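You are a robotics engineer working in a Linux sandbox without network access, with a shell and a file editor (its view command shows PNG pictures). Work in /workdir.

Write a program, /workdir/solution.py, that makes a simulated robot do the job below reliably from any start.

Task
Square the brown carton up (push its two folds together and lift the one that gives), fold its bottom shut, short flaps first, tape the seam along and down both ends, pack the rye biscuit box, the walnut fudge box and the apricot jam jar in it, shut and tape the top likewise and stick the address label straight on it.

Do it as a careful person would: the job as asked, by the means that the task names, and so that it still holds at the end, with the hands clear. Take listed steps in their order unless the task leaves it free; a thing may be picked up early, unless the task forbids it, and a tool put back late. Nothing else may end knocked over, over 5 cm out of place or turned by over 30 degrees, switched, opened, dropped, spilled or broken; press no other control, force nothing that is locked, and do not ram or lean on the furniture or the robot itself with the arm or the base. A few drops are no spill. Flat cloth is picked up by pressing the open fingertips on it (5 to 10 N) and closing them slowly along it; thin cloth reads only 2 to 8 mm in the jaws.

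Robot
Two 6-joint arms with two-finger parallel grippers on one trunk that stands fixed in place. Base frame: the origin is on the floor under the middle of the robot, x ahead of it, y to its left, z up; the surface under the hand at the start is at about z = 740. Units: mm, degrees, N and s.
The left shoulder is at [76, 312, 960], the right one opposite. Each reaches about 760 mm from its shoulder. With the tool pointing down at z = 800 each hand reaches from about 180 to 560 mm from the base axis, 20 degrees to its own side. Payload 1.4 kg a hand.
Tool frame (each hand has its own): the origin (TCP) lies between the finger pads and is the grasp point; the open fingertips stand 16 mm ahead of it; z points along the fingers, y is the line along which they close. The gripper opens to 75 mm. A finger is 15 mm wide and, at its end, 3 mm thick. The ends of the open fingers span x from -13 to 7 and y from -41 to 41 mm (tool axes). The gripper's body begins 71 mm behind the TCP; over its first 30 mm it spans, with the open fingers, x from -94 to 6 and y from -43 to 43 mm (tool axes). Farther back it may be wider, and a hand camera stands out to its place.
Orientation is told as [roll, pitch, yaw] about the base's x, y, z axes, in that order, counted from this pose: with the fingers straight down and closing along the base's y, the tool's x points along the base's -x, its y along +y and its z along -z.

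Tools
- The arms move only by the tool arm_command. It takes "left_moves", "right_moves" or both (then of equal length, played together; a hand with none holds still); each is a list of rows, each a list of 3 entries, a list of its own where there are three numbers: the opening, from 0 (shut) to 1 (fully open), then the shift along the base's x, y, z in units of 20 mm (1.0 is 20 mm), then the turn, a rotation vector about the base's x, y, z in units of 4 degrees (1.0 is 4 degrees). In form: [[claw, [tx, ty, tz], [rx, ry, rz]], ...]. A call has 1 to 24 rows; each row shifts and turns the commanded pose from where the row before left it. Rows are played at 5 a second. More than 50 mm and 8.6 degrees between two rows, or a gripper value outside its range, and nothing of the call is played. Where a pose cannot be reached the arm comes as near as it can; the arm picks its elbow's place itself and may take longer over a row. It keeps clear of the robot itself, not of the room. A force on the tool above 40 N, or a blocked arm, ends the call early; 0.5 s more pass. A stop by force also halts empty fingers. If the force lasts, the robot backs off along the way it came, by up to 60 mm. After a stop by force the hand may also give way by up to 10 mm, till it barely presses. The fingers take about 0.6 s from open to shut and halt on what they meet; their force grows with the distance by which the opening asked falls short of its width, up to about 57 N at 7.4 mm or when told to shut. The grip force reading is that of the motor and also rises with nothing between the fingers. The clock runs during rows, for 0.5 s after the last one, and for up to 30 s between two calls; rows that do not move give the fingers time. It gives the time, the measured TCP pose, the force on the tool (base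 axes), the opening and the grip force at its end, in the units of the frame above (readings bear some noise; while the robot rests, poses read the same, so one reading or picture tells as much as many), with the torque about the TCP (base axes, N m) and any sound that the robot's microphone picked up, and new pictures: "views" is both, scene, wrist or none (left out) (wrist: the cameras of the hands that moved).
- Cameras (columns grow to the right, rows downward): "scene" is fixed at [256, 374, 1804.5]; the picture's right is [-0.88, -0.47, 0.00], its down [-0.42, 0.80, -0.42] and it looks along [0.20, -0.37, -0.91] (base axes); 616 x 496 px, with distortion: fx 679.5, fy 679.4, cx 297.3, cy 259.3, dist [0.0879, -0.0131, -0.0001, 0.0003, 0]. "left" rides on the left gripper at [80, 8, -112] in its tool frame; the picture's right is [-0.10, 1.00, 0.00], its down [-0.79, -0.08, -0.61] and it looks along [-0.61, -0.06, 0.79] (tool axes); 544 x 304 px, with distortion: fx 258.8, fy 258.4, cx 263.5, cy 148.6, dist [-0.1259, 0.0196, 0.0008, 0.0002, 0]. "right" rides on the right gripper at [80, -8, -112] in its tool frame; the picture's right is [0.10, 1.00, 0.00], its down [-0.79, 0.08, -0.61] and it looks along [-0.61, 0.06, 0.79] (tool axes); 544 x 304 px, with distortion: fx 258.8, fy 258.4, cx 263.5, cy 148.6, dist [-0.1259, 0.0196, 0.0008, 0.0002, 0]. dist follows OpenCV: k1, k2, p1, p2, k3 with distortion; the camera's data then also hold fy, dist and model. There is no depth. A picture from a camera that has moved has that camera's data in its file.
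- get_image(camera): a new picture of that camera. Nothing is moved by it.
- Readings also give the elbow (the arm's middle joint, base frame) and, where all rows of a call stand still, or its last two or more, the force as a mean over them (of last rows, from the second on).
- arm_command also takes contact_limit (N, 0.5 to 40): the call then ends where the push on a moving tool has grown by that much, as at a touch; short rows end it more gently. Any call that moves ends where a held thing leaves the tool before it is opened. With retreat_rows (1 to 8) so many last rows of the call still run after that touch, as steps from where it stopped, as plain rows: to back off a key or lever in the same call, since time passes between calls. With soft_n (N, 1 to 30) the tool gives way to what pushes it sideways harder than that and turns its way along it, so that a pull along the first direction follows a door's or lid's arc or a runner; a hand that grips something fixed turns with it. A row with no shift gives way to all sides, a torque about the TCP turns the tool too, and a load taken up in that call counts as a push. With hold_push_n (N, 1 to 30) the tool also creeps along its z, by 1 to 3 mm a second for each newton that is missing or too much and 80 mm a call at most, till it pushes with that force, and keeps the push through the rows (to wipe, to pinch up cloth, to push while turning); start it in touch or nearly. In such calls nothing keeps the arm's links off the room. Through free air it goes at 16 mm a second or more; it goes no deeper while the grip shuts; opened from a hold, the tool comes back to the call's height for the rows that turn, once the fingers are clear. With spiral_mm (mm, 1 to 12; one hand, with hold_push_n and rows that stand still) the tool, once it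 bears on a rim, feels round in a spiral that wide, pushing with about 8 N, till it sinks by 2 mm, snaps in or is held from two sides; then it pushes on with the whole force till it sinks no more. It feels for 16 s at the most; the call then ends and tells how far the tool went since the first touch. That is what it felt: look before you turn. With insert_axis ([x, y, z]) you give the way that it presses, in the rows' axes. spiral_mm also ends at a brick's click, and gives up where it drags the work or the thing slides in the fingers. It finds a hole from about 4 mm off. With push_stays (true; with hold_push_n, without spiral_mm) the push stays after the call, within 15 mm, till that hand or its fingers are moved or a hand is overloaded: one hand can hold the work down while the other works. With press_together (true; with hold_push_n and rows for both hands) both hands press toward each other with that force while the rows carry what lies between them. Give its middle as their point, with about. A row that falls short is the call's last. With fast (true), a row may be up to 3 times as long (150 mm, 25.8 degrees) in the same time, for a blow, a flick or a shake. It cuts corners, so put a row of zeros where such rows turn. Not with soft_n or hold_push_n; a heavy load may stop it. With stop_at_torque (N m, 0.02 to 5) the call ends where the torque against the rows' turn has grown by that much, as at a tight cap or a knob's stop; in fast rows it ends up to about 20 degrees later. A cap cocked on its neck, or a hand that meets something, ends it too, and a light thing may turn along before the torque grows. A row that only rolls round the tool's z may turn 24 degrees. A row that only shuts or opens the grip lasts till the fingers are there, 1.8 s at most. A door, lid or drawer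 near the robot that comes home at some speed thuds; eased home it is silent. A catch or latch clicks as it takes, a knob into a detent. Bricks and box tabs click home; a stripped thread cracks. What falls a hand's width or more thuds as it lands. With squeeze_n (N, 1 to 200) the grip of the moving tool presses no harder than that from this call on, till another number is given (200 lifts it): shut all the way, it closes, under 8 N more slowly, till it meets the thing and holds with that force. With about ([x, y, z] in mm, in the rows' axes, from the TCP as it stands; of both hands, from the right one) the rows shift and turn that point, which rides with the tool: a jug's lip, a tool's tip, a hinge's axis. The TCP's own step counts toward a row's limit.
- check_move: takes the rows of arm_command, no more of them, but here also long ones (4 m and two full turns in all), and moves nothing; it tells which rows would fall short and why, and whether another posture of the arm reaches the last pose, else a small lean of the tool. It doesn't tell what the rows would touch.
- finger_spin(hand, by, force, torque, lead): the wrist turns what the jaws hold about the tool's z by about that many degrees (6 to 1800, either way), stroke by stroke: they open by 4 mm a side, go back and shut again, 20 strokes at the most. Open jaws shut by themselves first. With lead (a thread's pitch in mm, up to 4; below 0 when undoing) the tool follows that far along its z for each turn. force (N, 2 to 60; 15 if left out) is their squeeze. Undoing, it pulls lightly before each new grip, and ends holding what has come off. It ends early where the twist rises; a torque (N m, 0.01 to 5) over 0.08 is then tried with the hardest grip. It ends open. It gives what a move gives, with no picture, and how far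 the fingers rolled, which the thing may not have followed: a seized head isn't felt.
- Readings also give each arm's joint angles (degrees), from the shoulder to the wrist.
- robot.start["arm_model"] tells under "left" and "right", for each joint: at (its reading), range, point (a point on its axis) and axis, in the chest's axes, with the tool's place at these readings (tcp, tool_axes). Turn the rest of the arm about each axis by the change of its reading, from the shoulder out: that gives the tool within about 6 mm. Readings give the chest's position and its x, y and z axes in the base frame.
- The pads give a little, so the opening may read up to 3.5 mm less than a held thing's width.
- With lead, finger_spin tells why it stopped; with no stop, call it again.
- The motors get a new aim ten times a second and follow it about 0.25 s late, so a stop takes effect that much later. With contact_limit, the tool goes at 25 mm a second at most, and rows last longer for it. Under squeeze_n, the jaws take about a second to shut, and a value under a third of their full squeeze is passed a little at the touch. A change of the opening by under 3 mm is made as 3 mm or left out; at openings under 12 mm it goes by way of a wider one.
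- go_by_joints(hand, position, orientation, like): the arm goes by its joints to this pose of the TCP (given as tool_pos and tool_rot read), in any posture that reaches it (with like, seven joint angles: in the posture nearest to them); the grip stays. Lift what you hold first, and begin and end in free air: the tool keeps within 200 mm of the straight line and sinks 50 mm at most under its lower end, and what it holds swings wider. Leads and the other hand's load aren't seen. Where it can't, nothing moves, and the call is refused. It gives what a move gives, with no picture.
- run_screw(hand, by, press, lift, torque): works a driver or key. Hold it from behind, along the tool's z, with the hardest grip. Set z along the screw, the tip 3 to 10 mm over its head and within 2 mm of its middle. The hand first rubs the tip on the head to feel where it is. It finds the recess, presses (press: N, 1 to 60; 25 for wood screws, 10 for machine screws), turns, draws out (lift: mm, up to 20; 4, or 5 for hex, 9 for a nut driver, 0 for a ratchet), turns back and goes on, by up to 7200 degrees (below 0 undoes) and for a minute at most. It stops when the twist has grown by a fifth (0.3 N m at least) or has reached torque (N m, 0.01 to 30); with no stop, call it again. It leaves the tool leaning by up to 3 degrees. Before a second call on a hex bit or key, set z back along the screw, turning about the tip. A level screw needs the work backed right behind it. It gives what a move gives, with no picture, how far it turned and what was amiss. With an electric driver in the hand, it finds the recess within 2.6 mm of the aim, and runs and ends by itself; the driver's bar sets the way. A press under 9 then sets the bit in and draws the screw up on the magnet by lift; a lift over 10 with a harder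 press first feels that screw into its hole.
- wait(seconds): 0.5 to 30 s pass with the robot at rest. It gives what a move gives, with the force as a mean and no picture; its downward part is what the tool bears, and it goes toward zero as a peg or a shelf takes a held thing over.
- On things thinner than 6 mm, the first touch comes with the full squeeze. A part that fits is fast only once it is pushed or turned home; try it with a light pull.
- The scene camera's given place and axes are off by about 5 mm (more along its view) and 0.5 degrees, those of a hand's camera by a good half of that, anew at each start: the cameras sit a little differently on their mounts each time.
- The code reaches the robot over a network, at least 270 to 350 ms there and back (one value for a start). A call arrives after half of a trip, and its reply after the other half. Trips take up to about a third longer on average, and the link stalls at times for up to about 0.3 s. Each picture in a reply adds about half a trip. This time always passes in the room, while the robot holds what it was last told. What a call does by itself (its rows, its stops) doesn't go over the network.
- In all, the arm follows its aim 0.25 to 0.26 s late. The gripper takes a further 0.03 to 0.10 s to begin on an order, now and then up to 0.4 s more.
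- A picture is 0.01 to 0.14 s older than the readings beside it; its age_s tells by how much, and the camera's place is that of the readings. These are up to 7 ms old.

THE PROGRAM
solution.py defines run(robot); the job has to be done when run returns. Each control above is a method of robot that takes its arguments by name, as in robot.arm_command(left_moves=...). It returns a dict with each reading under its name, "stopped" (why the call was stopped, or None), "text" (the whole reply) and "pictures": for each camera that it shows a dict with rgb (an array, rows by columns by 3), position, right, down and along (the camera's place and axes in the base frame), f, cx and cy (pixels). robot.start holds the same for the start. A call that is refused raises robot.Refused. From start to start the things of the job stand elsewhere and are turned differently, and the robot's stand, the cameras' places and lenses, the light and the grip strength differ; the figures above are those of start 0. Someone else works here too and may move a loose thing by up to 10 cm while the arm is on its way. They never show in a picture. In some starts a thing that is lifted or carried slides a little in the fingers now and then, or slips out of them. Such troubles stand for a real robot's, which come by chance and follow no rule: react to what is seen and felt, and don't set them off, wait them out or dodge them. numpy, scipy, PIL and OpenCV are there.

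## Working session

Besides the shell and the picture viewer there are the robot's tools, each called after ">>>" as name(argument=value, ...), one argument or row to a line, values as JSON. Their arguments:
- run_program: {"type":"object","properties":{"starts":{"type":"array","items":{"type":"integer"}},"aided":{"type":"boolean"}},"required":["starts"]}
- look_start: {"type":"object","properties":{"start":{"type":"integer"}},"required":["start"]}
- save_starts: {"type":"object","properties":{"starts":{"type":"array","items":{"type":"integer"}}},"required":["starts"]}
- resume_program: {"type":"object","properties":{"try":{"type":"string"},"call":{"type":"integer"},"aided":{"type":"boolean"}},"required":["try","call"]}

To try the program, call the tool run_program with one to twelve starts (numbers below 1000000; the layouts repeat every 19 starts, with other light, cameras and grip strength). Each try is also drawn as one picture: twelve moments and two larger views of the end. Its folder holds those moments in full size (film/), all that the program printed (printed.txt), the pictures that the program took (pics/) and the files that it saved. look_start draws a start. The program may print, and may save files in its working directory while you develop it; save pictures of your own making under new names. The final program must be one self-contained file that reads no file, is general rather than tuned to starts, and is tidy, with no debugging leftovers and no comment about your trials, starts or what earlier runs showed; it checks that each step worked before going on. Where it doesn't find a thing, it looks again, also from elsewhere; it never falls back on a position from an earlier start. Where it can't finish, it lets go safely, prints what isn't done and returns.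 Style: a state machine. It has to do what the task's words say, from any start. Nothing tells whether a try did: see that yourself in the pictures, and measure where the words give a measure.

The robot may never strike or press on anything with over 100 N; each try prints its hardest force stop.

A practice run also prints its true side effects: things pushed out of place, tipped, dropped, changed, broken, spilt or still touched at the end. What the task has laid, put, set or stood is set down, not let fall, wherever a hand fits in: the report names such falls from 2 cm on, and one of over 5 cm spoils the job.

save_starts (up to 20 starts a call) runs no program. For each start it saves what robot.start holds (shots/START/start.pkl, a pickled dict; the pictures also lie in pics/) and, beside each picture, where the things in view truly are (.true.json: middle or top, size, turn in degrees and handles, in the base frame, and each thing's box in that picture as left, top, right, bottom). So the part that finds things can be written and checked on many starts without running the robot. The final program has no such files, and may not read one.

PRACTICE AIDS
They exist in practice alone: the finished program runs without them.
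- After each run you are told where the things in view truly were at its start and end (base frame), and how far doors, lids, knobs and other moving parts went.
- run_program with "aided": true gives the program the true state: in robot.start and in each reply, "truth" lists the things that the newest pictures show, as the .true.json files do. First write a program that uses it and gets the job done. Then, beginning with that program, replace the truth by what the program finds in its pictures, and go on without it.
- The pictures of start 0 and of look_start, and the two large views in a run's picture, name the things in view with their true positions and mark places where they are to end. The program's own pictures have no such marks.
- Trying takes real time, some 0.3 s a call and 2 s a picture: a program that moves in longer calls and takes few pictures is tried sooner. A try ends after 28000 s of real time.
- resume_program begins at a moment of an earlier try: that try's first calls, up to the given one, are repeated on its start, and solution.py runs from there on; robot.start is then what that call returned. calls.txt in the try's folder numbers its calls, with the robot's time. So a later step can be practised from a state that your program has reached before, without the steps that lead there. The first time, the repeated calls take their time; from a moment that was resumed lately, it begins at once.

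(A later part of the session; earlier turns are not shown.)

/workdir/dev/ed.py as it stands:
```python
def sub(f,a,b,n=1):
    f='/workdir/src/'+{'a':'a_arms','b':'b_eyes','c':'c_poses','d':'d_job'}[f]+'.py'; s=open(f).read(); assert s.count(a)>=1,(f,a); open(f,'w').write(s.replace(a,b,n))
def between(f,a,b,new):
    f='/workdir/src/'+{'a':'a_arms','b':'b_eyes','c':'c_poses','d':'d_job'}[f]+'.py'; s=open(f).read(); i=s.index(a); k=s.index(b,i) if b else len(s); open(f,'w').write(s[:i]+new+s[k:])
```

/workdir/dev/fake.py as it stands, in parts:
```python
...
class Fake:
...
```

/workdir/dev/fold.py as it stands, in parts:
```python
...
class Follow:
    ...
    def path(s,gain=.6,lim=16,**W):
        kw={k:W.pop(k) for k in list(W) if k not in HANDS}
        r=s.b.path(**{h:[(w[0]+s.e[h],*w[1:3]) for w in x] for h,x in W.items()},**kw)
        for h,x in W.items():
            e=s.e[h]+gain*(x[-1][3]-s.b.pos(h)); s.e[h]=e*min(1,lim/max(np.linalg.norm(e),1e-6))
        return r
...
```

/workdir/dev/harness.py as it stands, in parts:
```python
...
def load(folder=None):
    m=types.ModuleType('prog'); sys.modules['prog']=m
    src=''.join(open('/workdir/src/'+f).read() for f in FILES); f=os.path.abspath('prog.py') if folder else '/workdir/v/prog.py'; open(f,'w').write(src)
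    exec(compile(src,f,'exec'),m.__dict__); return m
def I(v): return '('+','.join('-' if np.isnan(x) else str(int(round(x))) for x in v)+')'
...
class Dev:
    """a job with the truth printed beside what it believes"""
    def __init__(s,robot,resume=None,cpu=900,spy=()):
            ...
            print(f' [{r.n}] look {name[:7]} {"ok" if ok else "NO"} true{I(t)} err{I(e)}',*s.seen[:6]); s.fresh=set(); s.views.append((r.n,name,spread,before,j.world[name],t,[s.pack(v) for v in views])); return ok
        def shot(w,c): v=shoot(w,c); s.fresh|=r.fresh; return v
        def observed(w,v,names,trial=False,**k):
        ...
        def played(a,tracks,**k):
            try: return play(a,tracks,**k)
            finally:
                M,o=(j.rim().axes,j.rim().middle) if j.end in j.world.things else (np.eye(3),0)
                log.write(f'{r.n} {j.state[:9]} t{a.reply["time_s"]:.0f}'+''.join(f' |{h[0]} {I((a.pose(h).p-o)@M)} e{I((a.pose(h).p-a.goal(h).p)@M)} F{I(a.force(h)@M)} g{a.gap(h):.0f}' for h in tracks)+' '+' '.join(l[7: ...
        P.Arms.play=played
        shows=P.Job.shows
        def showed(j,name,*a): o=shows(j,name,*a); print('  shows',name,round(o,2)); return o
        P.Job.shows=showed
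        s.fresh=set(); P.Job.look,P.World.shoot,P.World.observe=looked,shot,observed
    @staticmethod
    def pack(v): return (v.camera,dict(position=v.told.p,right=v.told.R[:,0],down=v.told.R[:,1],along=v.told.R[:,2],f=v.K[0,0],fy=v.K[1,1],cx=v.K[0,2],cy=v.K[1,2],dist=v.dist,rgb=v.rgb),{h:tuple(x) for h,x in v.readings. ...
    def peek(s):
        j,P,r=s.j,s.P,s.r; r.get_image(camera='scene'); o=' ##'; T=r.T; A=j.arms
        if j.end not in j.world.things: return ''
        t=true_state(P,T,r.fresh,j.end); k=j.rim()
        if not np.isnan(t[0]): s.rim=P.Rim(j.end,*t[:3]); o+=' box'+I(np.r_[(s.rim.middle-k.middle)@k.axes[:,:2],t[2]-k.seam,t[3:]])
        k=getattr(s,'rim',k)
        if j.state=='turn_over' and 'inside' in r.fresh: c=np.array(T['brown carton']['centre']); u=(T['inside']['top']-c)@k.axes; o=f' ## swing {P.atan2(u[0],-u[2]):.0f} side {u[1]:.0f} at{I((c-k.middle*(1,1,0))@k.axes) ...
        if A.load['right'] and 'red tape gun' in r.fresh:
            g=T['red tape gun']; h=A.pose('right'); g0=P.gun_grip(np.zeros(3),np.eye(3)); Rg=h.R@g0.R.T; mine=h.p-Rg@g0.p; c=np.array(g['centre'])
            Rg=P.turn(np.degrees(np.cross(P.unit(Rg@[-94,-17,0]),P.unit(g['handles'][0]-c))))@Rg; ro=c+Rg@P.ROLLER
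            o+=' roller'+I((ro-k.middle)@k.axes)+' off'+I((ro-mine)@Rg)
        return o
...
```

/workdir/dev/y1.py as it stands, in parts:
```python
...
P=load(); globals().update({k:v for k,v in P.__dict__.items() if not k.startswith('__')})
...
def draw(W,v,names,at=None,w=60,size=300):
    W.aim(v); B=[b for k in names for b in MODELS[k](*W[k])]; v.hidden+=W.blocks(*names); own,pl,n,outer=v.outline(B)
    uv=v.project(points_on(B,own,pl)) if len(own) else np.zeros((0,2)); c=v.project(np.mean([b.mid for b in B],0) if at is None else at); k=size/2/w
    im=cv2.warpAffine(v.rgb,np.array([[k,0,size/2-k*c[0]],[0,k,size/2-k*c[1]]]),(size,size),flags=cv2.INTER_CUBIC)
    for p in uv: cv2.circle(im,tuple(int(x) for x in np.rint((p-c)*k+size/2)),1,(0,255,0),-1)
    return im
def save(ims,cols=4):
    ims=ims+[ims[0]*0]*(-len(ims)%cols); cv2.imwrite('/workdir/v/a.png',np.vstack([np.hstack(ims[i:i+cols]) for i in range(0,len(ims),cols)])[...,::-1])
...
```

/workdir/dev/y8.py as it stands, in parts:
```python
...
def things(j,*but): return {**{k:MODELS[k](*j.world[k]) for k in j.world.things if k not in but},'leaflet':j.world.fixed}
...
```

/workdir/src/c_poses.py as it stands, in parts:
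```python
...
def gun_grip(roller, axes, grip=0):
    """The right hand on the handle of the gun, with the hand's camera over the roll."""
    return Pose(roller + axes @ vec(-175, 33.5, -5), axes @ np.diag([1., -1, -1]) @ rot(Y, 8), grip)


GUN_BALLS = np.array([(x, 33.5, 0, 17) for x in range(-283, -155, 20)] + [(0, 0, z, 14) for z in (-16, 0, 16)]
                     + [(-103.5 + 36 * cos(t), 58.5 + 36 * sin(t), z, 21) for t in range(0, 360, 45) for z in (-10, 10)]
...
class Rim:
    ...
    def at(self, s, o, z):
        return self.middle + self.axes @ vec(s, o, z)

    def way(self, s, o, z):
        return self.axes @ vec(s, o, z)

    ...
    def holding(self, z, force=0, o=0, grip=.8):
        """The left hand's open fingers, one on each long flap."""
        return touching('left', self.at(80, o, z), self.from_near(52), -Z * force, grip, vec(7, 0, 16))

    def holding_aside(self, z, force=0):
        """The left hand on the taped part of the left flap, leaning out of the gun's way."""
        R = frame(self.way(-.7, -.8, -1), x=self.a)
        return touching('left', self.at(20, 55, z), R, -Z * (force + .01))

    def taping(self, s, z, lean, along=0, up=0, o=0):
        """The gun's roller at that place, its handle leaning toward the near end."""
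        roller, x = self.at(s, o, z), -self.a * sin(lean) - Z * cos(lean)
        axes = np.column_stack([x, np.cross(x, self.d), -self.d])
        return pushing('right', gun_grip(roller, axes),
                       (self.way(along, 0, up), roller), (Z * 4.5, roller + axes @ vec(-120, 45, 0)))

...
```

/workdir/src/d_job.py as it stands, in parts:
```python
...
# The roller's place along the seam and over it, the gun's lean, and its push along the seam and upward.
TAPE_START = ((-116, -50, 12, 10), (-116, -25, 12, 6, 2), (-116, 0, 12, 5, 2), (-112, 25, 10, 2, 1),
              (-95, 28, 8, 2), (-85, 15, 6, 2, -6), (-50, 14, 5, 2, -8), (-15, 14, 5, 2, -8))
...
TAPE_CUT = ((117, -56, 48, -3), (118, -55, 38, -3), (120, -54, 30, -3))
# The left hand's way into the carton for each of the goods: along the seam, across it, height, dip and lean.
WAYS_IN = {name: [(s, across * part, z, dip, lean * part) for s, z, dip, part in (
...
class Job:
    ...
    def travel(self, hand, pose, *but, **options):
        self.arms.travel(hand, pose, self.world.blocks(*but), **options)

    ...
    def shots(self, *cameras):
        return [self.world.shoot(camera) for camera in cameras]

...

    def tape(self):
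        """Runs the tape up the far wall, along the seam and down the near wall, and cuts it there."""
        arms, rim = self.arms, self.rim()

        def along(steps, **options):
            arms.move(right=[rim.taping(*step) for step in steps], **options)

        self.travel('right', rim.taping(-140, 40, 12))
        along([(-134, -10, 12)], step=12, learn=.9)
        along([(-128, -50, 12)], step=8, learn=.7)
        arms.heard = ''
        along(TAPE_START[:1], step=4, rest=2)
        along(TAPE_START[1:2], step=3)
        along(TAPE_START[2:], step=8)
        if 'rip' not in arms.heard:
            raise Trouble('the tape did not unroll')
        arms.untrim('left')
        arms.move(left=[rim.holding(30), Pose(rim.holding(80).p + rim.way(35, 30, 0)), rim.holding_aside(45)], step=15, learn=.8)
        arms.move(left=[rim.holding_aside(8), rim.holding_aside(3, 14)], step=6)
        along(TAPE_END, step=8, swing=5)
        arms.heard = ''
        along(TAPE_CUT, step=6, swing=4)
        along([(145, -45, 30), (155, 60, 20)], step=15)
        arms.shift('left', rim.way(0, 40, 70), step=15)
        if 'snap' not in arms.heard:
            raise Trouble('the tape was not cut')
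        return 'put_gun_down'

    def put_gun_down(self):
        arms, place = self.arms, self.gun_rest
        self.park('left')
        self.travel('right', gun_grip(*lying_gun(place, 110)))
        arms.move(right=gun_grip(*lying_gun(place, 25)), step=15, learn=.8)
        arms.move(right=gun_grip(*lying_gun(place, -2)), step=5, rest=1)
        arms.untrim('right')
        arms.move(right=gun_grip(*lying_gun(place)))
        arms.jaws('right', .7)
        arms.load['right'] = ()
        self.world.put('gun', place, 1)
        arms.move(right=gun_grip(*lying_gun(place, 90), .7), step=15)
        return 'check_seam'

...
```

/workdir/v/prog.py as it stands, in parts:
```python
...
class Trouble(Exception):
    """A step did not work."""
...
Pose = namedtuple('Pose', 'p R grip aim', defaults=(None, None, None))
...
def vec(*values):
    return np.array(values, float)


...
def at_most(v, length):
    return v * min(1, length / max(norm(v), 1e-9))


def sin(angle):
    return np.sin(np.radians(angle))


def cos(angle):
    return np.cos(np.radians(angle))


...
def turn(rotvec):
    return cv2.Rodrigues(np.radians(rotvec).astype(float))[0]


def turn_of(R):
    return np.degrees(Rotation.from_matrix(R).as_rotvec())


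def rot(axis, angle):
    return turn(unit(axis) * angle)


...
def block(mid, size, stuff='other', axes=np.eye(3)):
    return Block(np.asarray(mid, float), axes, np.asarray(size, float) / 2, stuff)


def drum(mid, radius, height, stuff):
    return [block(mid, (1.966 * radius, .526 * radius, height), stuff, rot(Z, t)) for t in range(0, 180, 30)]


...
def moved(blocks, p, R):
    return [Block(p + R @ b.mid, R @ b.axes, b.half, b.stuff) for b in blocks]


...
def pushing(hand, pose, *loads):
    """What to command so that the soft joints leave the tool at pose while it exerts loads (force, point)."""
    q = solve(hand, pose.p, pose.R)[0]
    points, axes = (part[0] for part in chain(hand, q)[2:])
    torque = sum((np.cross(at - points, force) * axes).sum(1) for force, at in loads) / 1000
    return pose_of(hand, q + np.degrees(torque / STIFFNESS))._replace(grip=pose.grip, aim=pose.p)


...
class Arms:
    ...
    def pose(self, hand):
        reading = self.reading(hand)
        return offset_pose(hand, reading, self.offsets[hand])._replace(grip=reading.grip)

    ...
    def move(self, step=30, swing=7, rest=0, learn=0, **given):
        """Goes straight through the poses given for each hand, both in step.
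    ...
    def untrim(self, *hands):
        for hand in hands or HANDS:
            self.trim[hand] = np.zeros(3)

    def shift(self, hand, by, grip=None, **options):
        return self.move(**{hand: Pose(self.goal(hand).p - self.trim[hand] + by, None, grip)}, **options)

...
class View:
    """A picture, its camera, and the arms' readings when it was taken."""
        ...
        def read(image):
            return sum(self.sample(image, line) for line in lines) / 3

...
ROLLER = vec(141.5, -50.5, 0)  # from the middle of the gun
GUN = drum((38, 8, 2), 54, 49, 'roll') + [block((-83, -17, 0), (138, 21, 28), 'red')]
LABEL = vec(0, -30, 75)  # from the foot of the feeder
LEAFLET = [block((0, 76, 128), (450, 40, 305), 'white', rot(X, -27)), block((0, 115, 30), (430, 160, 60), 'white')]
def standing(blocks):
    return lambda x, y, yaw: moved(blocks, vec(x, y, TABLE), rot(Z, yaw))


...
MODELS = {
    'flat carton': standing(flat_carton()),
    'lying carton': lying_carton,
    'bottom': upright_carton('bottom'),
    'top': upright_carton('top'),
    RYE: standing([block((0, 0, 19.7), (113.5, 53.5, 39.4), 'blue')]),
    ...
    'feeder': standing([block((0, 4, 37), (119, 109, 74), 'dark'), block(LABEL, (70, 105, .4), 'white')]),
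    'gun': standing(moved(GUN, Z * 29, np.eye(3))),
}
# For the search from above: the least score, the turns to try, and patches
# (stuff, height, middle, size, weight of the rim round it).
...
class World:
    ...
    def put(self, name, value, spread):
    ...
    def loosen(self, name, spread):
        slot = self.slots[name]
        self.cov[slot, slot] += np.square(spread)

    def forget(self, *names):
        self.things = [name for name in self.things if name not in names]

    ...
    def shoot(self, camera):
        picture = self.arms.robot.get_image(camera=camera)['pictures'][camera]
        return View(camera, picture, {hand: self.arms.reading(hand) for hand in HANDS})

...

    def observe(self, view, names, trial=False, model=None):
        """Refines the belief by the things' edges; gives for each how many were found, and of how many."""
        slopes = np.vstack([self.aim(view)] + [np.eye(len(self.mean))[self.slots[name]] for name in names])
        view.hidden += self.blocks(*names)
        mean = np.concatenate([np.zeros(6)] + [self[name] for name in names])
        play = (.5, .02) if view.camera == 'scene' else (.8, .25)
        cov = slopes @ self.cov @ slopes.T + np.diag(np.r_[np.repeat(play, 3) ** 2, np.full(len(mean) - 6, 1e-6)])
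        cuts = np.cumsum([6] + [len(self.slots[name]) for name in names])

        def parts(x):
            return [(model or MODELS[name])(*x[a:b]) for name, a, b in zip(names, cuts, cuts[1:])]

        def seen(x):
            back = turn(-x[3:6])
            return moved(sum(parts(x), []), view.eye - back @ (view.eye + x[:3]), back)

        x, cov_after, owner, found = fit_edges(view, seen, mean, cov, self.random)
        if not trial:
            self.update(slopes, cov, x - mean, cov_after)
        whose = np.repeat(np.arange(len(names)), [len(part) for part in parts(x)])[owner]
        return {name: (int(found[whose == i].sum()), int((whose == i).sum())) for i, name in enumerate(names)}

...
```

View /workdir/v/a.png

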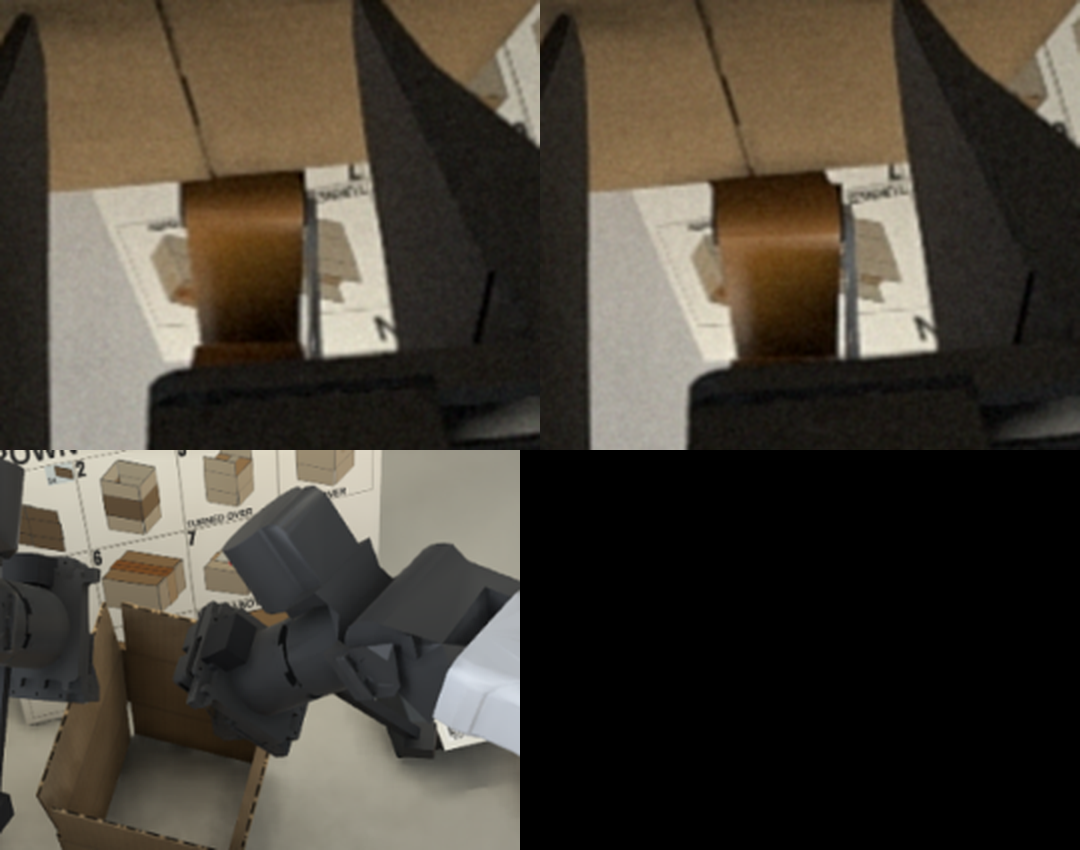

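```bash
cd /workdir/dev; cat > e.py <<'EOF'
from ed import *
sub('b',"LABEL = vec(0, -30, 75)","""HELD_GUN = (moved(GUN, -ROLLER, np.eye(3)) + drum((0, 0, 0), 14, 48, 'roll')
            + [block((-44, -4, 0), (90, 1, 46), 'roll', rot(Z, -13))])  # from the roller
LABEL = vec(0, -30, 75)""")
sub('b',"""    'gun': standing(moved(GUN, Z * 29, np.eye(3))),
""","""    'gun': standing(moved(GUN, Z * 29, np.eye(3))),
    'held gun': lambda *x: moved(HELD_GUN, vec(*x[:3]) + turn(x[3:]) @ HANDLE * -1, turn(x[3:])),
""")
sub('b',"vec(*x[:3]) + turn(x[3:]) @ HANDLE * -1","x[:3] - turn(x[3:]) @ HANDLE")
sub('b',"GUN = drum((38, 8, 2)","HANDLE = vec(-175, 33.5, -5)  # where the hand holds the gun, from the roller\nGUN = drum((38, 8, 2)")
sub('b',"def observe(self, view, names, trial=False, model=None):","def observe(self, view, names, trial=False):")
sub('b',"(model or MODELS[name])(*x[a:b])","MODELS[name](*x[a:b])")
sub('c',"roller + axes @ vec(-175, 33.5, -5)","roller + axes @ HANDLE")
sub('c','''    def taping(self, s, z, lean, along=0, up=0, o=0):
        """The gun's roller at that place, its handle leaning toward the near end."""
        roller, x = self.at(s, o, z), -self.a * sin(lean) - Z * cos(lean)
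        axes = np.column_stack([x, np.cross(x, self.d), -self.d])
        return pushing('right', gun_grip(roller, axes),
''','''    def taping(self, s, z, lean, along=0, up=0, slip=np.zeros(3)):
        """The gun's roller at that place, its handle leaning toward the near end; slip is in the gun's axes."""
        roller, x = self.at(s, 0, z), -self.a * sin(lean) - Z * cos(lean)
        axes = np.column_stack([x, np.cross(x, self.d), -self.d])
        return pushing('right', gun_grip(roller - axes @ slip, axes),
''')
sub('c','''GUN_BALLS = np''','''def held_gun(hand):
    """The roller and the axes of the gun in a hand with that pose."""
    axes = hand.R @ gun_grip(np.zeros(3), np.eye(3)).R.T
    return hand.p - axes @ HANDLE, axes


GUN_BALLS = np''')
between('d','TAPE_START = ','# The left hand','''TAPE_START = ((-116, -55, 12, 10), (-116, -30, 12, 10, 1), (-116, -5, 12, 10, 2), (-116, 12, 12, 8, 3), (-112, 23, 10, 3, 1),
              (-103, 21, 8, 2), (-96, 14, 6, 2, -8), (-55, 14, 5, 2, -10), (-15, 14, 5, 2, -10))
TAPE_END = ((20, 14, 15, 1, -10), (55, 14, 30, 1, -10), (85, 14, 45, 1, -9), (102, 14, 55, 0, -6),
            (123, 2, 59), (124, -18, 59), (116, -24, 59, -9), (116, -58, 59, -10))
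TAPE_CUT = ((116, -58, 48, -7), (116, -58, 38, -6), (117, -58, 30, -5))
''')
between('d','    def tape(self):','    def put_gun_down','''    def look_at_roller(self):
        """By how much the roller is off the place that the hand's reading gives, in the gun's axes."""
        world, hand = self.world, self.arms.pose('right')
        roller, axes = held_gun(hand)
        world.put('held gun', (*hand.p, *turn_of(axes)), (6, 6, 6, 2, 2, 2))
        world.loosen(self.end, (3, 3, 1.5, 1, 1, 1, 1, 1))
        for view in self.shots('scene', 'left'):
            world.observe(view, ['held gun', self.end])
        world.forget('held gun')
        seen = world['held gun']
        return (seen[:3] - turn(seen[3:]) @ HANDLE - roller) @ axes

    def tape(self):
        """Runs the tape up the far wall, along the seam and down the near wall, and cuts it there."""
        arms, rim, slip = self.arms, self.rim(), np.zeros(3)

        def along(steps, shares=(0, .7, 0), **options):
            arms.move(right=[rim.taping(*step, slip=slip) for step in steps], **options)
            roller, axes = held_gun(arms.pose('right'))
            miss = (rim.at(steps[-1][0], 0, steps[-1][1]) - roller - axes @ slip) @ rim.axes
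            arms.trim['right'] = at_most(arms.trim['right'] + rim.way(*miss * shares), 22)

        self.travel('right', rim.taping(-140, 50, 12))
        along([(-137, 28, 12)], (.8, .8, .8), step=10)
        slip, rim = self.look_at_roller(), self.rim()
        along([(-135, -15, 12)], (.7, .7, .7), step=12)
        along([(-128, -55, 12)], (.6, .8, .6), step=8)
        arms.heard = ''
        along(TAPE_START[:1], step=4, rest=2)
        along(TAPE_START[1:2], step=4)
        along(TAPE_START[2:6], (0, 1, 0), step=5)
        along(TAPE_START[6:8], step=6)
        along(TAPE_START[8:], step=8)
        if 'rip' not in arms.heard:
            raise Trouble('the tape did not unroll')
        arms.untrim('left')
        arms.move(left=[rim.holding(30), Pose(rim.holding(80).p + rim.way(35, 30, 0)), rim.holding_aside(45)], step=15, learn=.8)
        arms.move(left=[rim.holding_aside(8), rim.holding_aside(3, 14)], step=6)
        for steps in (TAPE_END[:1], TAPE_END[1:2], TAPE_END[2:4], TAPE_END[4:6], TAPE_END[6:]):
            along(steps, step=7, swing=5)
        arms.heard = ''
        along(TAPE_CUT, step=6, swing=4)
        along([(145, -45, 30), (155, 60, 20)], step=15)
        arms.shift('left', rim.way(0, 40, 70), step=15)
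        if 'snap' not in arms.heard:
            raise Trouble('the tape was not cut')
        return 'put_gun_down'

''')
EOF
python e.py; python - <<'EOF'
s=open('/workdir/dev/harness.py').read()
s=s.replace("        P.Job.shows=showed\n","""        P.Job.shows=showed
        lar=P.Job.look_at_roller
        def rolled(j): s.seen=[]; o=lar(j); print(f' [{r.n}] slip',I(o),*s.seen,s.peek()); return o
        P.Job.look_at_roller=rolled
""")
open('/workdir/dev/harness.py','w').write(s)
EOF
cat > ../solution.py <<'EOF'
import sys; sys.path.insert(0,'/workdir/dev')
from harness import *
def run(robot): Dev(robot,spy=('tape',)).run(most=3)
EOF
cat dry.py | head -80
```

```text
from y8 import *
# dry run of the moves with the truth for eyes
def dry(n,until,verbose=False):
    j=laid(n); start=j.world['flat carton']; r=j.arms.robot; j.parks={h:j.choose_park(h) for h in HANDS}; j.settled=True; j.state='make_room'; j.park(*HANDS); out=[]
    j.fold_gives=lambda s,h:[j.arms.together([s.beside(7,h),s.squeezed(9,30,h),s.squeezed(32,16,h)])]; j.shows=lambda a,b,v:1*(a!='flat carton'); j.look=lambda *a,**k:True; j.shots=lambda *a:[]; j.world.shoot=lambda c:None; w=[None]; r.r['text']='heard rip snap'
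    j.arms.gap=lambda h:max(r.r[h+'_finger_gap'],22 if 'gun' in j.state and h=='right' else 52 if j.state=='pack' and h=='left' else 2.5)
    pose=j.arms.pose; j.arms.pose=lambda h:pose(h)._replace(p=pose(h).p+Z*3.5*(j.state=='overbend'))
    def hook(x):
        A=j.arms; old=A.reply; A.reply=x; st={h:A.pose(h) for h in HANDS}; A.reply=old; B={k:b for k,b in things(j).items() if 'carton' not in k and k not in RIM and not (k=='gun' and 'gun' in j.state) and not (j.state=='pack' and k==list(GOODS)[min(len(j.packed),2)])}
        ld=dict(A.load); A.load['left']=(); s,c=rate(j,[st],B,ld['right']); A.load.update(ld); w[0]=[min(w[0][0],(s[0],*s[2:],r.rows)),min(w[0][1],(c[0],*c[2:],r.rows))]
    r.hook=hook
    for _ in range(60):
        if j.state=='done' or j.state in until: break
        st=j.state; w[0]=[(99,),(99,)]; t=time.time()
        try: j.step()
        except Trouble as e: out.append(f'{st} TROUBLE {e}'); break
        if verbose or w[0][0][0]<2 or w[0][1][0]<3: out.append(f'{st}:{w[0][0]}{w[0][1]}')
    out.append(I(j.world['flat carton']-start)); return j,out
if __name__=='__main__':
    for n in eval(sys.argv[1]):
        j,o=dry(n,sys.argv[2:]); print(n,j.place,j.gun_home,j.gun_rest,j.arms.robot.rows,*o,flush=True)
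```

>>> resume_program(
  try="118_start7",
  call=217,
  aided=true,
)

```text
start 7: the program ran to its end; ended at 590 s after 55 calls; force stops 0; side effects: none; picture: runs/121_start7/film.png
truly, at the start (base frame, mm): brown carton middle [359.0, 25.0, 742.0], turned -90.0 degrees; rye biscuit box middle [400.0, 240.0, 760.0], turned -90.0 degrees; brown carton inside top [312.0, 25.0, 818.0], turned -90.0 degrees; walnut fudge box middle [305.0, 212.0, 758.0], turned -80.0 degrees; apricot jam jar middle [495.0, 230.0, 765.0], turned -90.0 degrees; address label middle [485.0, -320.0, 815.0], turned -90.0 degrees; brown carton back wall middle [359.0, -125.0, 751.0], turned to 178.0 degrees (shut 90.0, open 0.0); brown carton back bottom flap middle [268.0, -125.0, 751.0], turned to 0.0 degrees (shut 90.0, open 0.0); brown carton back top flap middle [451.0, -125.0, 751.0], turned to 0.0 degrees (shut 90.0, open 0.0); brown carton front bottom flap middle [268.0, 25.0, 742.0], turned to 0.0 degrees (shut 90.0, open 0.0); brown carton left wall middle [359.0, 50.0, 748.0], turned to 2.0 degrees (shut 90.0, open 0.0); brown carton left bottom flap middle [272.0, 50.0, 748.0], turned to 0.0 degrees (shut 90.0, open 0.0); brown carton left top flap middle [447.0, 50.0, 748.0], turned to 0.0 degrees (shut 90.0, open 0.0); brown carton front top flap middle [451.0, 25.0, 742.0], turned to 0.0 degrees (shut 90.0, open 0.0); label feeder middle [515.0, -320.0, 777.0], turned -90.0 degrees; red tape gun middle [386.0, -455.0, 769.0], turned 0.0 degrees
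truly, at the end (base frame, mm): brown carton middle [423.0, -75.0, 869.0], turned -27.0 degrees; rye biscuit box middle [400.0, 240.0, 760.0], turned -90.0 degrees; brown carton inside top [457.0, -6.0, 916.0], turned -27.0 degrees; walnut fudge box middle [305.0, 212.0, 758.0], turned -80.0 degrees; apricot jam jar middle [495.0, 230.0, 765.0], turned -90.0 degrees; address label middle [485.0, -320.0, 815.0], turned -90.0 degrees; brown carton front bottom flap middle [440.0, -40.0, 922.0], turned to 90.3 degrees (shut 90.0, open 0.0); brown carton left bottom flap middle [398.0, 26.0, 918.0], turned to 90.0 degrees (shut 90.0, open 0.0); brown carton back bottom flap middle [468.0, 32.0, 922.0], turned to 90.3 degrees (shut 90.0, open 0.0); brown carton right bottom flap middle [510.0, -34.0, 918.0], turned to 90.0 degrees (shut 90.0, open 0.0); brown carton left wall middle [363.0, 41.0, 869.0], turned to 92.4 degrees (shut 90.0, open 0.0); brown carton back wall middle [485.0, 66.0, 869.0], turned to 87.6 degrees (shut 90.0, open 0.0); brown carton right wall middle [545.0, -50.0, 869.0], turned to 92.4 degrees (shut 90.0, open 0.0); brown carton front top flap middle [424.0, -72.0, 778.0], turned to 4.6 degrees (shut 90.0, open 0.0); brown carton left top flap middle [363.0, 41.0, 781.0], turned to 0.9 degrees (shut 90.0, open 0.0); brown carton back top flap middle [485.0, 66.0, 778.0], turned to 0.5 degrees (shut 90.0, open 0.0)
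truly, parts that move: brown carton back wall turns from 90 (shut) to 0 (open) degrees: 178 at the start, 87.6 to 178 on the way, 87.6 at the end; brown carton back bottom flap turns from 90 (shut) to 0 (open) degrees: 0 at the start, 0 to 90.3 on the way, 90.3 at the end; brown carton back top flap turns from 90 (shut) to 0 (open) degrees: 0 at the start, -2.1 to 0.6 on the way, 0.5 at the end; brown carton front bottom flap turns from 90 (shut) to 0 (open) degrees: 0 at the start, 0 to 90.3 on the way, 90.3 at the end; brown carton left wall turns from 90 (shut) to 0 (open) degrees: 2 at the start, 2 to 92.4 on the way, 92.4 at the end; brown carton left bottom flap turns from 90 (shut) to 0 (open) degrees: 0 at the start, 0 to 90 on the way, 90 at the end; brown carton left top flap turns from 90 (shut) to 0 (open) degrees: 0 at the start, 0 to 0.9 on the way, 0.9 at the end; brown carton front top flap turns from 90 (shut) to 0 (open) degrees: 0 at the start, 0 to 4.6 on the way, 4.6 at the end
 [224] slip (-1,4,-1) s13/72 l7/25  ## box(-7,3,-1,2,90,90,90,90) roller(-135,-4,20) off(9,6,6)
   [256] ['heard: snap']
== 259 put_gun_down bot (84s)
== 267 check_seam bot (102s)
 [272] look bottom ok true(455,-6,153,2,90,90,90,90) err(-7,3,1,-1,0,0,-2,-5) s104/246 r84/176 l148/303
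== 272 turn_over bot (109s)
```

```bash
cd /workdir; grep tape runs/121_start7/log.txt | cut -c1-170; ls runs/121_start7/pics | tr '\n' ' '; ls dev; grep -n "def draw\|def overlay" dev/*.py
```

```text
219 tape t488 |r (-136,3,231) e(3,-5,-18) F(0,0,-2) g22  ## box(-6,-1,0,2,90,90,90,90) roller(-137,-4,46) off(8,5,5)
221 tape t490 |r (-133,5,206) e(3,-5,-18) F(-1,0,-3) g22  ## box(-6,-1,0,2,90,90,90,90) roller(-135,-2,21) off(8,6,5)
226 tape t494 |r (-131,3,162) e(3,-6,-17) F(0,0,-3) g22  ## box(-7,3,-1,2,90,90,90,90) roller(-130,-8,-24) off(8,3,6)
228 tape t497 |r (-123,5,121) e(3,-6,-17) F(-1,2,-3) g22  ## box(-7,3,-1,2,90,90,90,90) roller(-125,-5,-64) off(8,5,5)
230 tape t502 |r (-106,6,117) e(-36,-1,4) F(-10,1,-4) g22  ## box(-7,3,-1,2,90,90,90,90) roller(-116,-5,-66) off(9,16,6)
232 tape t505 |r (-104,5,142) e(-34,-1,-1) F(-8,0,-7) g22 rip ## box(-4,2,-1,2,90,90,90,90) roller(-115,-5,-43) off(10,14,7)
234 tape t510 |r (-100,3,197) e(3,-3,-12) F(-2,1,-1) g22 rip ## box(-7,1,-1,2,90,90,90,90) roller(-82,-3,13) off(7,5,2)
236 tape t514 |r (-71,5,193) e(-10,5,30) F(-3,1,9) g22 rip ## box(-7,1,-1,2,90,90,90,90) roller(-58,-1,13) off(4,9,5)
238 tape t517 |r (-31,2,194) e(-9,7,31) F(-3,2,9) g22 rip ## box(-7,1,-1,2,90,90,90,90) roller(-15,-4,13) off(3,8,4)
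240 tape t522 |l (23,65,58) e(2,1,-3) F(4,-1,-1) g0  ## box(-7,1,-1,2,90,90,90,90) roller(-15,-4,13) off(4,9,4)
242 tape t525 |l (25,66,12) e(-7,-10,18) F(0,1,15) g0  ## box(-7,1,-1,2,90,90,90,90) roller(-13,-5,13) off(4,8,4)
244 tape t529 |r (33,0,194) e(-8,8,35) F(-2,1,8) g22 rip ## box(-7,0,-1,2,90,-,90,90) roller(15,-3,13) off(6,10,4)
246 tape t533 |r (114,-3,183) e(-7,6,35) F(-2,1,8) g22 rip ## box(-7,0,-1,2,90,90,90,90) roller(47,-9,13) off(9,11,4)
248 tape t538 |r (225,-4,139) e(-3,-2,8) F(-1,-2,4) g22 rip ## box(-7,0,-1,2,90,90,90,90) roller(92,-16,13) off(12,7,4)
250 tape t540 |r (250,3,116) e(-6,-3,6) F(2,-2,5) g22  ## box(-7,1,-1,2,90,90,90,90) roller(104,-17,9) off(10,5,11)
252 tape t544 |r (241,4,93) e(22,7,28) F(10,-2,10) g22  ## box(-22,6,3,2,90,90,90,90) roller(104,-18,10) off(5,7,20)
254 tape t548 |r (166,4,167) e(7,2,41) F(5,-3,9) g22  ## box(-21,7,3,2,90,90,90,90) roller(106,-16,9) off(7,7,45)
256 tape t552 |r (185,-20,234) e(1,-5,-19) F(0,-1,-6) g22 snap ## box(-21,7,3,2,90,90,90,90) roller(177,-68,60) off(12,7,45)
258 tape t555 |l (34,116,62) e(2,0,-3) F(5,-3,-2) g0  ## box(-17,13,4,2,90,90,90,90) roller(175,-73,61) off(12,7,46)
262_scene.json 262_scene.png 264_scene.json 264_scene.png 265_scene.json 265_scene.png 266_left.json 266_left.png 267_scene.json 267_scene.png 269_scene.json 269_scene.png 271_scene.json 271_scene.png 273_scene.json 273_scene.png 275_scene.json 275_scene.png 277_scene.json 277_scene.png 279_scene.json 279_scene.png 281_scene.json 281_scene.png 283_scene.json 283_scene.png 285_scene.json 285_scene.png 287_scene.json 287_scene.png 289_scene.json 289_scene.png 291_scene.json 291_scene.png 293_scene.json 293_scene.png 295_scene.json 295_scene.png 297_scene.json 297_scene.png 299_scene.json 299_scene.png 301_scene.json 301_scene.png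 311_right.json 311_right.png 314_left.json 314_left.png 315_scene.json 315_scene.png __pycache__
cal1.py
cal2.py
cal3.py
cam.py
camerr.py
col.py
colr.py
crop.py
dr.sh
dry.py
e.py
ed.py
fake.py
film.py
fitk.py
flap.py
fold.py
gs.py
gun.py
harness.py
kin.py
lay.pkl
lay.py
layouts.py
lib.py
mklay.py
p.py
pinch.py
plan.py
probe.py
see.py
sheet.py
sq.py
srch.py
stub.py
t.py
t1.py
tab.py
tab2.py
turn.py
x1.py
x2.py
x3.py
x4.py
x_fold.py
y1.py
y10.py
y11.py
y12.py
y13.py
y14.py
y2.py
y3.py
y4.py
y5.py
y6.py
y7.py
y8.py
y9.py
z.py
dev/see.py:116:def draw(view,blocks,k=2,im=None,col=(0,255,0)):
dev/y1.py:20:def draw(W,v,names,at=None,w=60,size=300):
```

```bash
cd /workdir/dev; python - <<'EOF'
s=open('/workdir/dev/harness.py').read()
s=s.replace("def rolled(j): s.seen=[]; o=lar(j);","def rolled(j): s.seen=[]; w=j.world; b=(w.mean.copy(),w.cov.copy(),dict(w.slots),list(w.things),w.fixed,j.end,tuple(j.arms.pose('right'))); o=lar(j); pickle.dump((b,[s.pack(v) for v in s.shots[-2:]],s.peek()),open(f'roller_{r.n}.pkl','wb'));")
s=s.replace("def shot(w,c): v=shoot(w,c); s.fresh|=r.fresh; return v","s.shots=[]\n        def shot(w,c): v=shoot(w,c); s.fresh|=r.fresh; s.shots=s.shots[-5:]+[v]; return v")
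s=s.replace("o+=' roller'+I((ro-k.middle)@k.axes)+' off'+I((ro-mine)@Rg)","o+=' roller'+I((ro-k.middle)@k.axes)+' off'+I((ro-mine)@Rg)+' ax'+I(np.degrees(P.held_gun(h)[1][:,2]@k.axes)[::2])")
open('/workdir/dev/harness.py','w').write(s)
EOF
cat > e.py <<'EOF'
from ed import *
between('d','TAPE_START = ','# The left hand','''TAPE_START = ((-116, -55, 12, 10), (-116, -30, 12, 9, 1), (-116, -5, 12, 9, 2), (-116, 12, 12, 7, 3), (-112, 23, 10, 3, 1),
              (-103, 21, 8, 2), (-96, 14, 6, 2, -7), (-55, 14, 5, 2, -8), (-15, 14, 5, 2, -8))
TAPE_END = ((20, 14, 15, 1, -7), (55, 14, 30, 1, -7), (85, 14, 45, 1, -6), (104, 14, 55, 0, -4),
            (130, 5, 59), (131, -22, 59), (116, -28, 59, -7), (116, -58, 59, -8))
TAPE_CUT = ((116, -58, 48, -6), (116, -58, 38, -5), (117, -58, 30, -5))
''')
EOF
python e.py; sed -n 15,40p y1.py
cat > ../solution.py <<'EOF'
import sys; sys.path.insert(0,'/workdir/dev')
from harness import *
def run(robot): Dev(robot,spy=('tape',)).run(most=1)
EOF
```

```text
    for n in (1,7,14,15,17):
        Vs,T=views(n); v=Vs[0]; W=World(Arms(Fake(n))); W.aim(v); print(n,v.white,v.eye)
        ims=[v.rgb]+[np.repeat((v.like(s)*255).astype(np.uint8)[...,None],3,2) for s in ('card','yellow','jar','white')]
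        rows.append(np.hstack([cv2.resize(i,(370,298),interpolation=cv2.INTER_AREA) for i in ims]))
    cv2.imwrite('/workdir/v/a.png',np.vstack(rows)[...,::-1])
def draw(W,v,names,at=None,w=60,size=300):
    W.aim(v); B=[b for k in names for b in MODELS[k](*W[k])]; v.hidden+=W.blocks(*names); own,pl,n,outer=v.outline(B)
    uv=v.project(points_on(B,own,pl)) if len(own) else np.zeros((0,2)); c=v.project(np.mean([b.mid for b in B],0) if at is None else at); k=size/2/w
    im=cv2.warpAffine(v.rgb,np.array([[k,0,size/2-k*c[0]],[0,k,size/2-k*c[1]]]),(size,size),flags=cv2.INTER_CUBIC)
    for p in uv: cv2.circle(im,tuple(int(x) for x in np.rint((p-c)*k+size/2)),1,(0,255,0),-1)
    return im
def save(ims,cols=4):
    ims=ims+[ims[0]*0]*(-len(ims)%cols); cv2.imwrite('/workdir/v/a.png',np.vstack([np.hstack(ims[i:i+cols]) for i in range(0,len(ims),cols)])[...,::-1])
def laid(n,job=False):
    D=pickle.load(open('/workdir/dev/lay.pkl','rb'))[n]; j=Job(Fake(n)); W=j.world
    for k in N: W.put(k,D[k],(1,1,1))
    W.fixed=standing(LEAFLET)(*D['leaflet']); j.leaflet=D['leaflet']; return j
```

>>> resume_program(
  try="118_start7",
  call=217,
  aided=true,
)

```text
start 7: the program ran to its end; ended at 556 s after 43 calls; force stops 0; side effects: parcel gun is still touched; picture: runs/122_start7/film.png
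truly, at the start (base frame, mm): brown carton middle [359.0, 25.0, 742.0], turned -90.0 degrees; rye biscuit box middle [400.0, 240.0, 760.0], turned -90.0 degrees; brown carton inside top [312.0, 25.0, 818.0], turned -90.0 degrees; walnut fudge box middle [305.0, 212.0, 758.0], turned -80.0 degrees; apricot jam jar middle [495.0, 230.0, 765.0], turned -90.0 degrees; address label middle [485.0, -320.0, 815.0], turned -90.0 degrees; brown carton back wall middle [359.0, -125.0, 751.0], turned to 178.0 degrees (shut 90.0, open 0.0); brown carton back bottom flap middle [268.0, -125.0, 751.0], turned to 0.0 degrees (shut 90.0, open 0.0); brown carton back top flap middle [451.0, -125.0, 751.0], turned to 0.0 degrees (shut 90.0, open 0.0); brown carton front bottom flap middle [268.0, 25.0, 742.0], turned to 0.0 degrees (shut 90.0, open 0.0); brown carton left wall middle [359.0, 50.0, 748.0], turned to 2.0 degrees (shut 90.0, open 0.0); brown carton left bottom flap middle [272.0, 50.0, 748.0], turned to 0.0 degrees (shut 90.0, open 0.0); brown carton left top flap middle [447.0, 50.0, 748.0], turned to 0.0 degrees (shut 90.0, open 0.0); brown carton front top flap middle [451.0, 25.0, 742.0], turned to 0.0 degrees (shut 90.0, open 0.0); label feeder middle [515.0, -320.0, 777.0], turned -90.0 degrees; red tape gun middle [386.0, -455.0, 769.0], turned 0.0 degrees
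truly, at the end (base frame, mm): brown carton middle [426.0, -75.0, 869.0], turned -26.0 degrees; rye biscuit box middle [400.0, 240.0, 760.0], turned -90.0 degrees; brown carton inside top [460.0, -6.0, 916.0], turned -26.0 degrees; walnut fudge box middle [305.0, 212.0, 758.0], turned -80.0 degrees; apricot jam jar middle [495.0, 230.0, 765.0], turned -90.0 degrees; address label middle [485.0, -320.0, 815.0], turned -90.0 degrees; red tape gun middle [308.0, 62.0, 1121.0], turned -34.0 degrees; brown carton back bottom flap middle [471.0, 31.0, 922.0], turned to 90.3 degrees (shut 90.0, open 0.0); brown carton back wall middle [487.0, 66.0, 869.0], turned to 87.6 degrees (shut 90.0, open 0.0); brown carton left bottom flap middle [400.0, 24.0, 918.0], turned to 90.0 degrees (shut 90.0, open 0.0); brown carton right bottom flap middle [513.0, -34.0, 918.0], turned to 90.0 degrees (shut 90.0, open 0.0); brown carton front bottom flap middle [443.0, -41.0, 922.0], turned to 90.3 degrees (shut 90.0, open 0.0); brown carton left wall middle [365.0, 40.0, 869.0], turned to 92.4 degrees (shut 90.0, open 0.0); brown carton right wall middle [548.0, -49.0, 869.0], turned to 92.4 degrees (shut 90.0, open 0.0); brown carton left top flap middle [366.0, 39.0, 782.0], turned to 0.9 degrees (shut 90.0, open 0.0); parcel leaflet middle [705.0, -70.0, 873.0], turned -90.0 degrees
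truly, parts that move: brown carton back wall turns from 90 (shut) to 0 (open) degrees: 178 at the start, 87.6 to 178 on the way, 87.6 at the end; brown carton back bottom flap turns from 90 (shut) to 0 (open) degrees: 0 at the start, 0 to 90.3 on the way, 90.3 at the end; brown carton back top flap turns from 90 (shut) to 0 (open) degrees: 0 at the start, -1.5 to 0.3 on the way, 0.3 at the end; brown carton front bottom flap turns from 90 (shut) to 0 (open) degrees: 0 at the start, 0 to 90.3 on the way, 90.3 at the end; brown carton left wall turns from 90 (shut) to 0 (open) degrees: 2 at the start, 2 to 92.4 on the way, 92.4 at the end; brown carton left bottom flap turns from 90 (shut) to 0 (open) degrees: 0 at the start, 0 to 90 on the way, 90 at the end; brown carton left top flap turns from 90 (shut) to 0 (open) degrees: 0 at the start, 0 to 0.9 on the way, 0.9 at the end; brown carton front top flap turns from 90 (shut) to 0 (open) degrees: 0 at the start, 0 to 4.3 on the way, 4.3 at the end
 [225] slip (-3,-4,6) s12/95 l4/25  ## box(-7,2,-1,2,90,90,90,90) roller(-135,-4,22) off(8,4,6) ax(0,0)
   [255] ['heard: snap']
== 260 put_gun_down bot (81s)
```

```bash
cd /workdir/dev; grep tape ../runs/122_start7/log.txt | cut -c1-170 | sed 's/,2,90,90,90,90//' | tail -14; sed -n 1,12p y1.py; cat > ro.py <<'EOF'
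from y1 import *
import glob
ims=[]
for f in sys.argv[1:]:
  for g in sorted(glob.glob(f'/workdir/runs/{f}/roller_*.pkl')):
    (mean,cov,slots,things,fixed,end,hand),packs,pk=pickle.load(open(g,'rb'))
    j=Job(Fake(7)); W=j.world; W.mean,W.cov,W.slots,W.things,W.fixed=mean.copy(),cov.copy(),slots,things,fixed; j.end=end
    V=[View(c,p,{h:Pose(*x) for h,x in r.items()}) for c,p,r in packs]; hand=Pose(*hand)
    j.arms.pose=lambda h:hand; j.shots=lambda *a:V
    seen=[]; ob=W.observe
    def obs(v,n,**k): o=ob(v,n,**k); seen.append((v.camera[0],*o.values())); return o
    W.observe=obs
    W.put('held gun',(*hand.p,*turn_of(held_gun(hand)[1])),1); at=held_gun(hand)[0]
    if len(sys.argv)<3: ims+=[draw(W,v,['held gun',end],at+Z*z,w,370) for v,z,w in zip(V,(60,0),(130,90))]
    W.forget('held gun'); o=j.look_at_roller(); W.things.append('held gun'); print(f,np.round(o),seen,pk[pk.index('roller'):])
    ims+=[draw(W,v,['held gun',end],at+Z*z,w,370) for v,z,w in zip(V,(60,0),(130,90))]
save(ims)
EOF
timeout 100 python ro.py 122_start7
```

```text
233 tape t505 |r (-113,14,139) e(-28,-2,-6) F(-6,-1,-7) g22 rip ## box(-7,2,-1) roller(-115,3,-46) off(10,13,5) ax(-2,1)
235 tape t510 |r (-111,12,197) e(1,-4,-12) F(-1,0,0) g22 rip ## box(-8,2,-1) roller(-92,6,13) off(7,5,2) ax(-2,0)
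237 tape t514 |r (-80,14,194) e(-9,4,23) F(-3,1,7) g22 rip ## box(-8,2,-1) roller(-68,9,13) off(5,11,6) ax(-2,-2)
239 tape t516 |r (-41,9,194) e(-9,5,24) F(-3,2,8) g22 rip ## box(-8,2,-1) roller(-26,4,13) off(4,9,6) ax(-2,-2)
241 tape t522 |l (23,64,58) e(2,1,-3) F(-1,0,1) g0  ## box(-7,2,-1) roller(-25,5,13) off(4,9,4) ax(-2,-2)
243 tape t525 |l (26,66,12) e(-6,-10,17) F(0,2,15) g0  ## box(-8,2,-1) roller(-23,5,13) off(4,8,4) ax(-2,-2)
245 tape t528 |r (26,6,195) e(-5,5,20) F(-3,2,5) g22 rip ## box(-8,2,-1,2,90,-,90,90) roller(8,2,13) off(8,10,3) ax(-1,-2)
247 tape t532 |r (106,5,185) e(-5,4,19) F(0,1,3) g22 rip ## box(-7,1,-1) roller(42,-2,13) off(10,8,4) ax(-1,-2)
249 tape t537 |r (219,4,143) e(-2,-1,-1) F(-1,0,1) g22 rip ## box(-7,1,-1) roller(89,-8,13) off(12,5,4) ax(-1,-1)
251 tape t540 |r (255,11,99) e(-1,0,-14) F(0,0,-1) g22  ## box(-7,1,-1) roller(118,1,-24) off(11,3,1) ax(-1,0)
253 tape t544 |r (235,9,61) e(16,4,-12) F(6,0,-2) g22 rip ## box(-24,7,4) roller(117,0,-58) off(8,0,0) ax(5,0)
255 tape t549 |r (168,18,119) e(18,3,-10) F(7,-1,-4) g22 snap ## box(-23,7,5) roller(123,21,-55) off(8,-1,3) ax(4,-3)
257 tape t553 |r (175,3,233) e(0,-4,-21) F(0,1,-4) g22  ## box(-23,7,5) roller(164,1,49) off(10,3,4) ax(6,0)
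259 tape t556 |l (34,116,62) e(2,0,-3) F(5,-2,-1) g0  ## box(-18,14,5) roller(161,-7,49) off(10,3,5) ax(5,0)
import sys; sys.path.insert(0,'/workdir/dev')
from harness import *; from fake import Fake
import cv2
P=load(); globals().update({k:v for k,v in P.__dict__.items() if not k.startswith('__')})
N={'flat carton':'brown carton','gun':'red tape gun','feeder':'label feeder',RYE:RYE,FUDGE:FUDGE,JAR:JAR}
def views(n,run='088'):
    V,T=pickle.load(open(f'/workdir/runs/{run}_start{n}/views.pkl','rb'))
    return [View(c,p,{h:Pose(*x) for h,x in r.items()}) for c,p,r in V],T
def err(W,T,k):
    if k not in W.things: return 'none'
    if N[k] not in T: return W[k]
    e=W[k]-vec(*T[N[k]]['centre'][:2],T[N[k]]['yaw']); e[2]=wrap(e[2],180)*(k!=JAR); return e
122_start7 [-4. -5.  6.] [('s', (14, 95), (29, 97)), ('l', (4, 25), (72, 197))] roller(-135,-4,22) off(8,4,6) ax(0,0)
```

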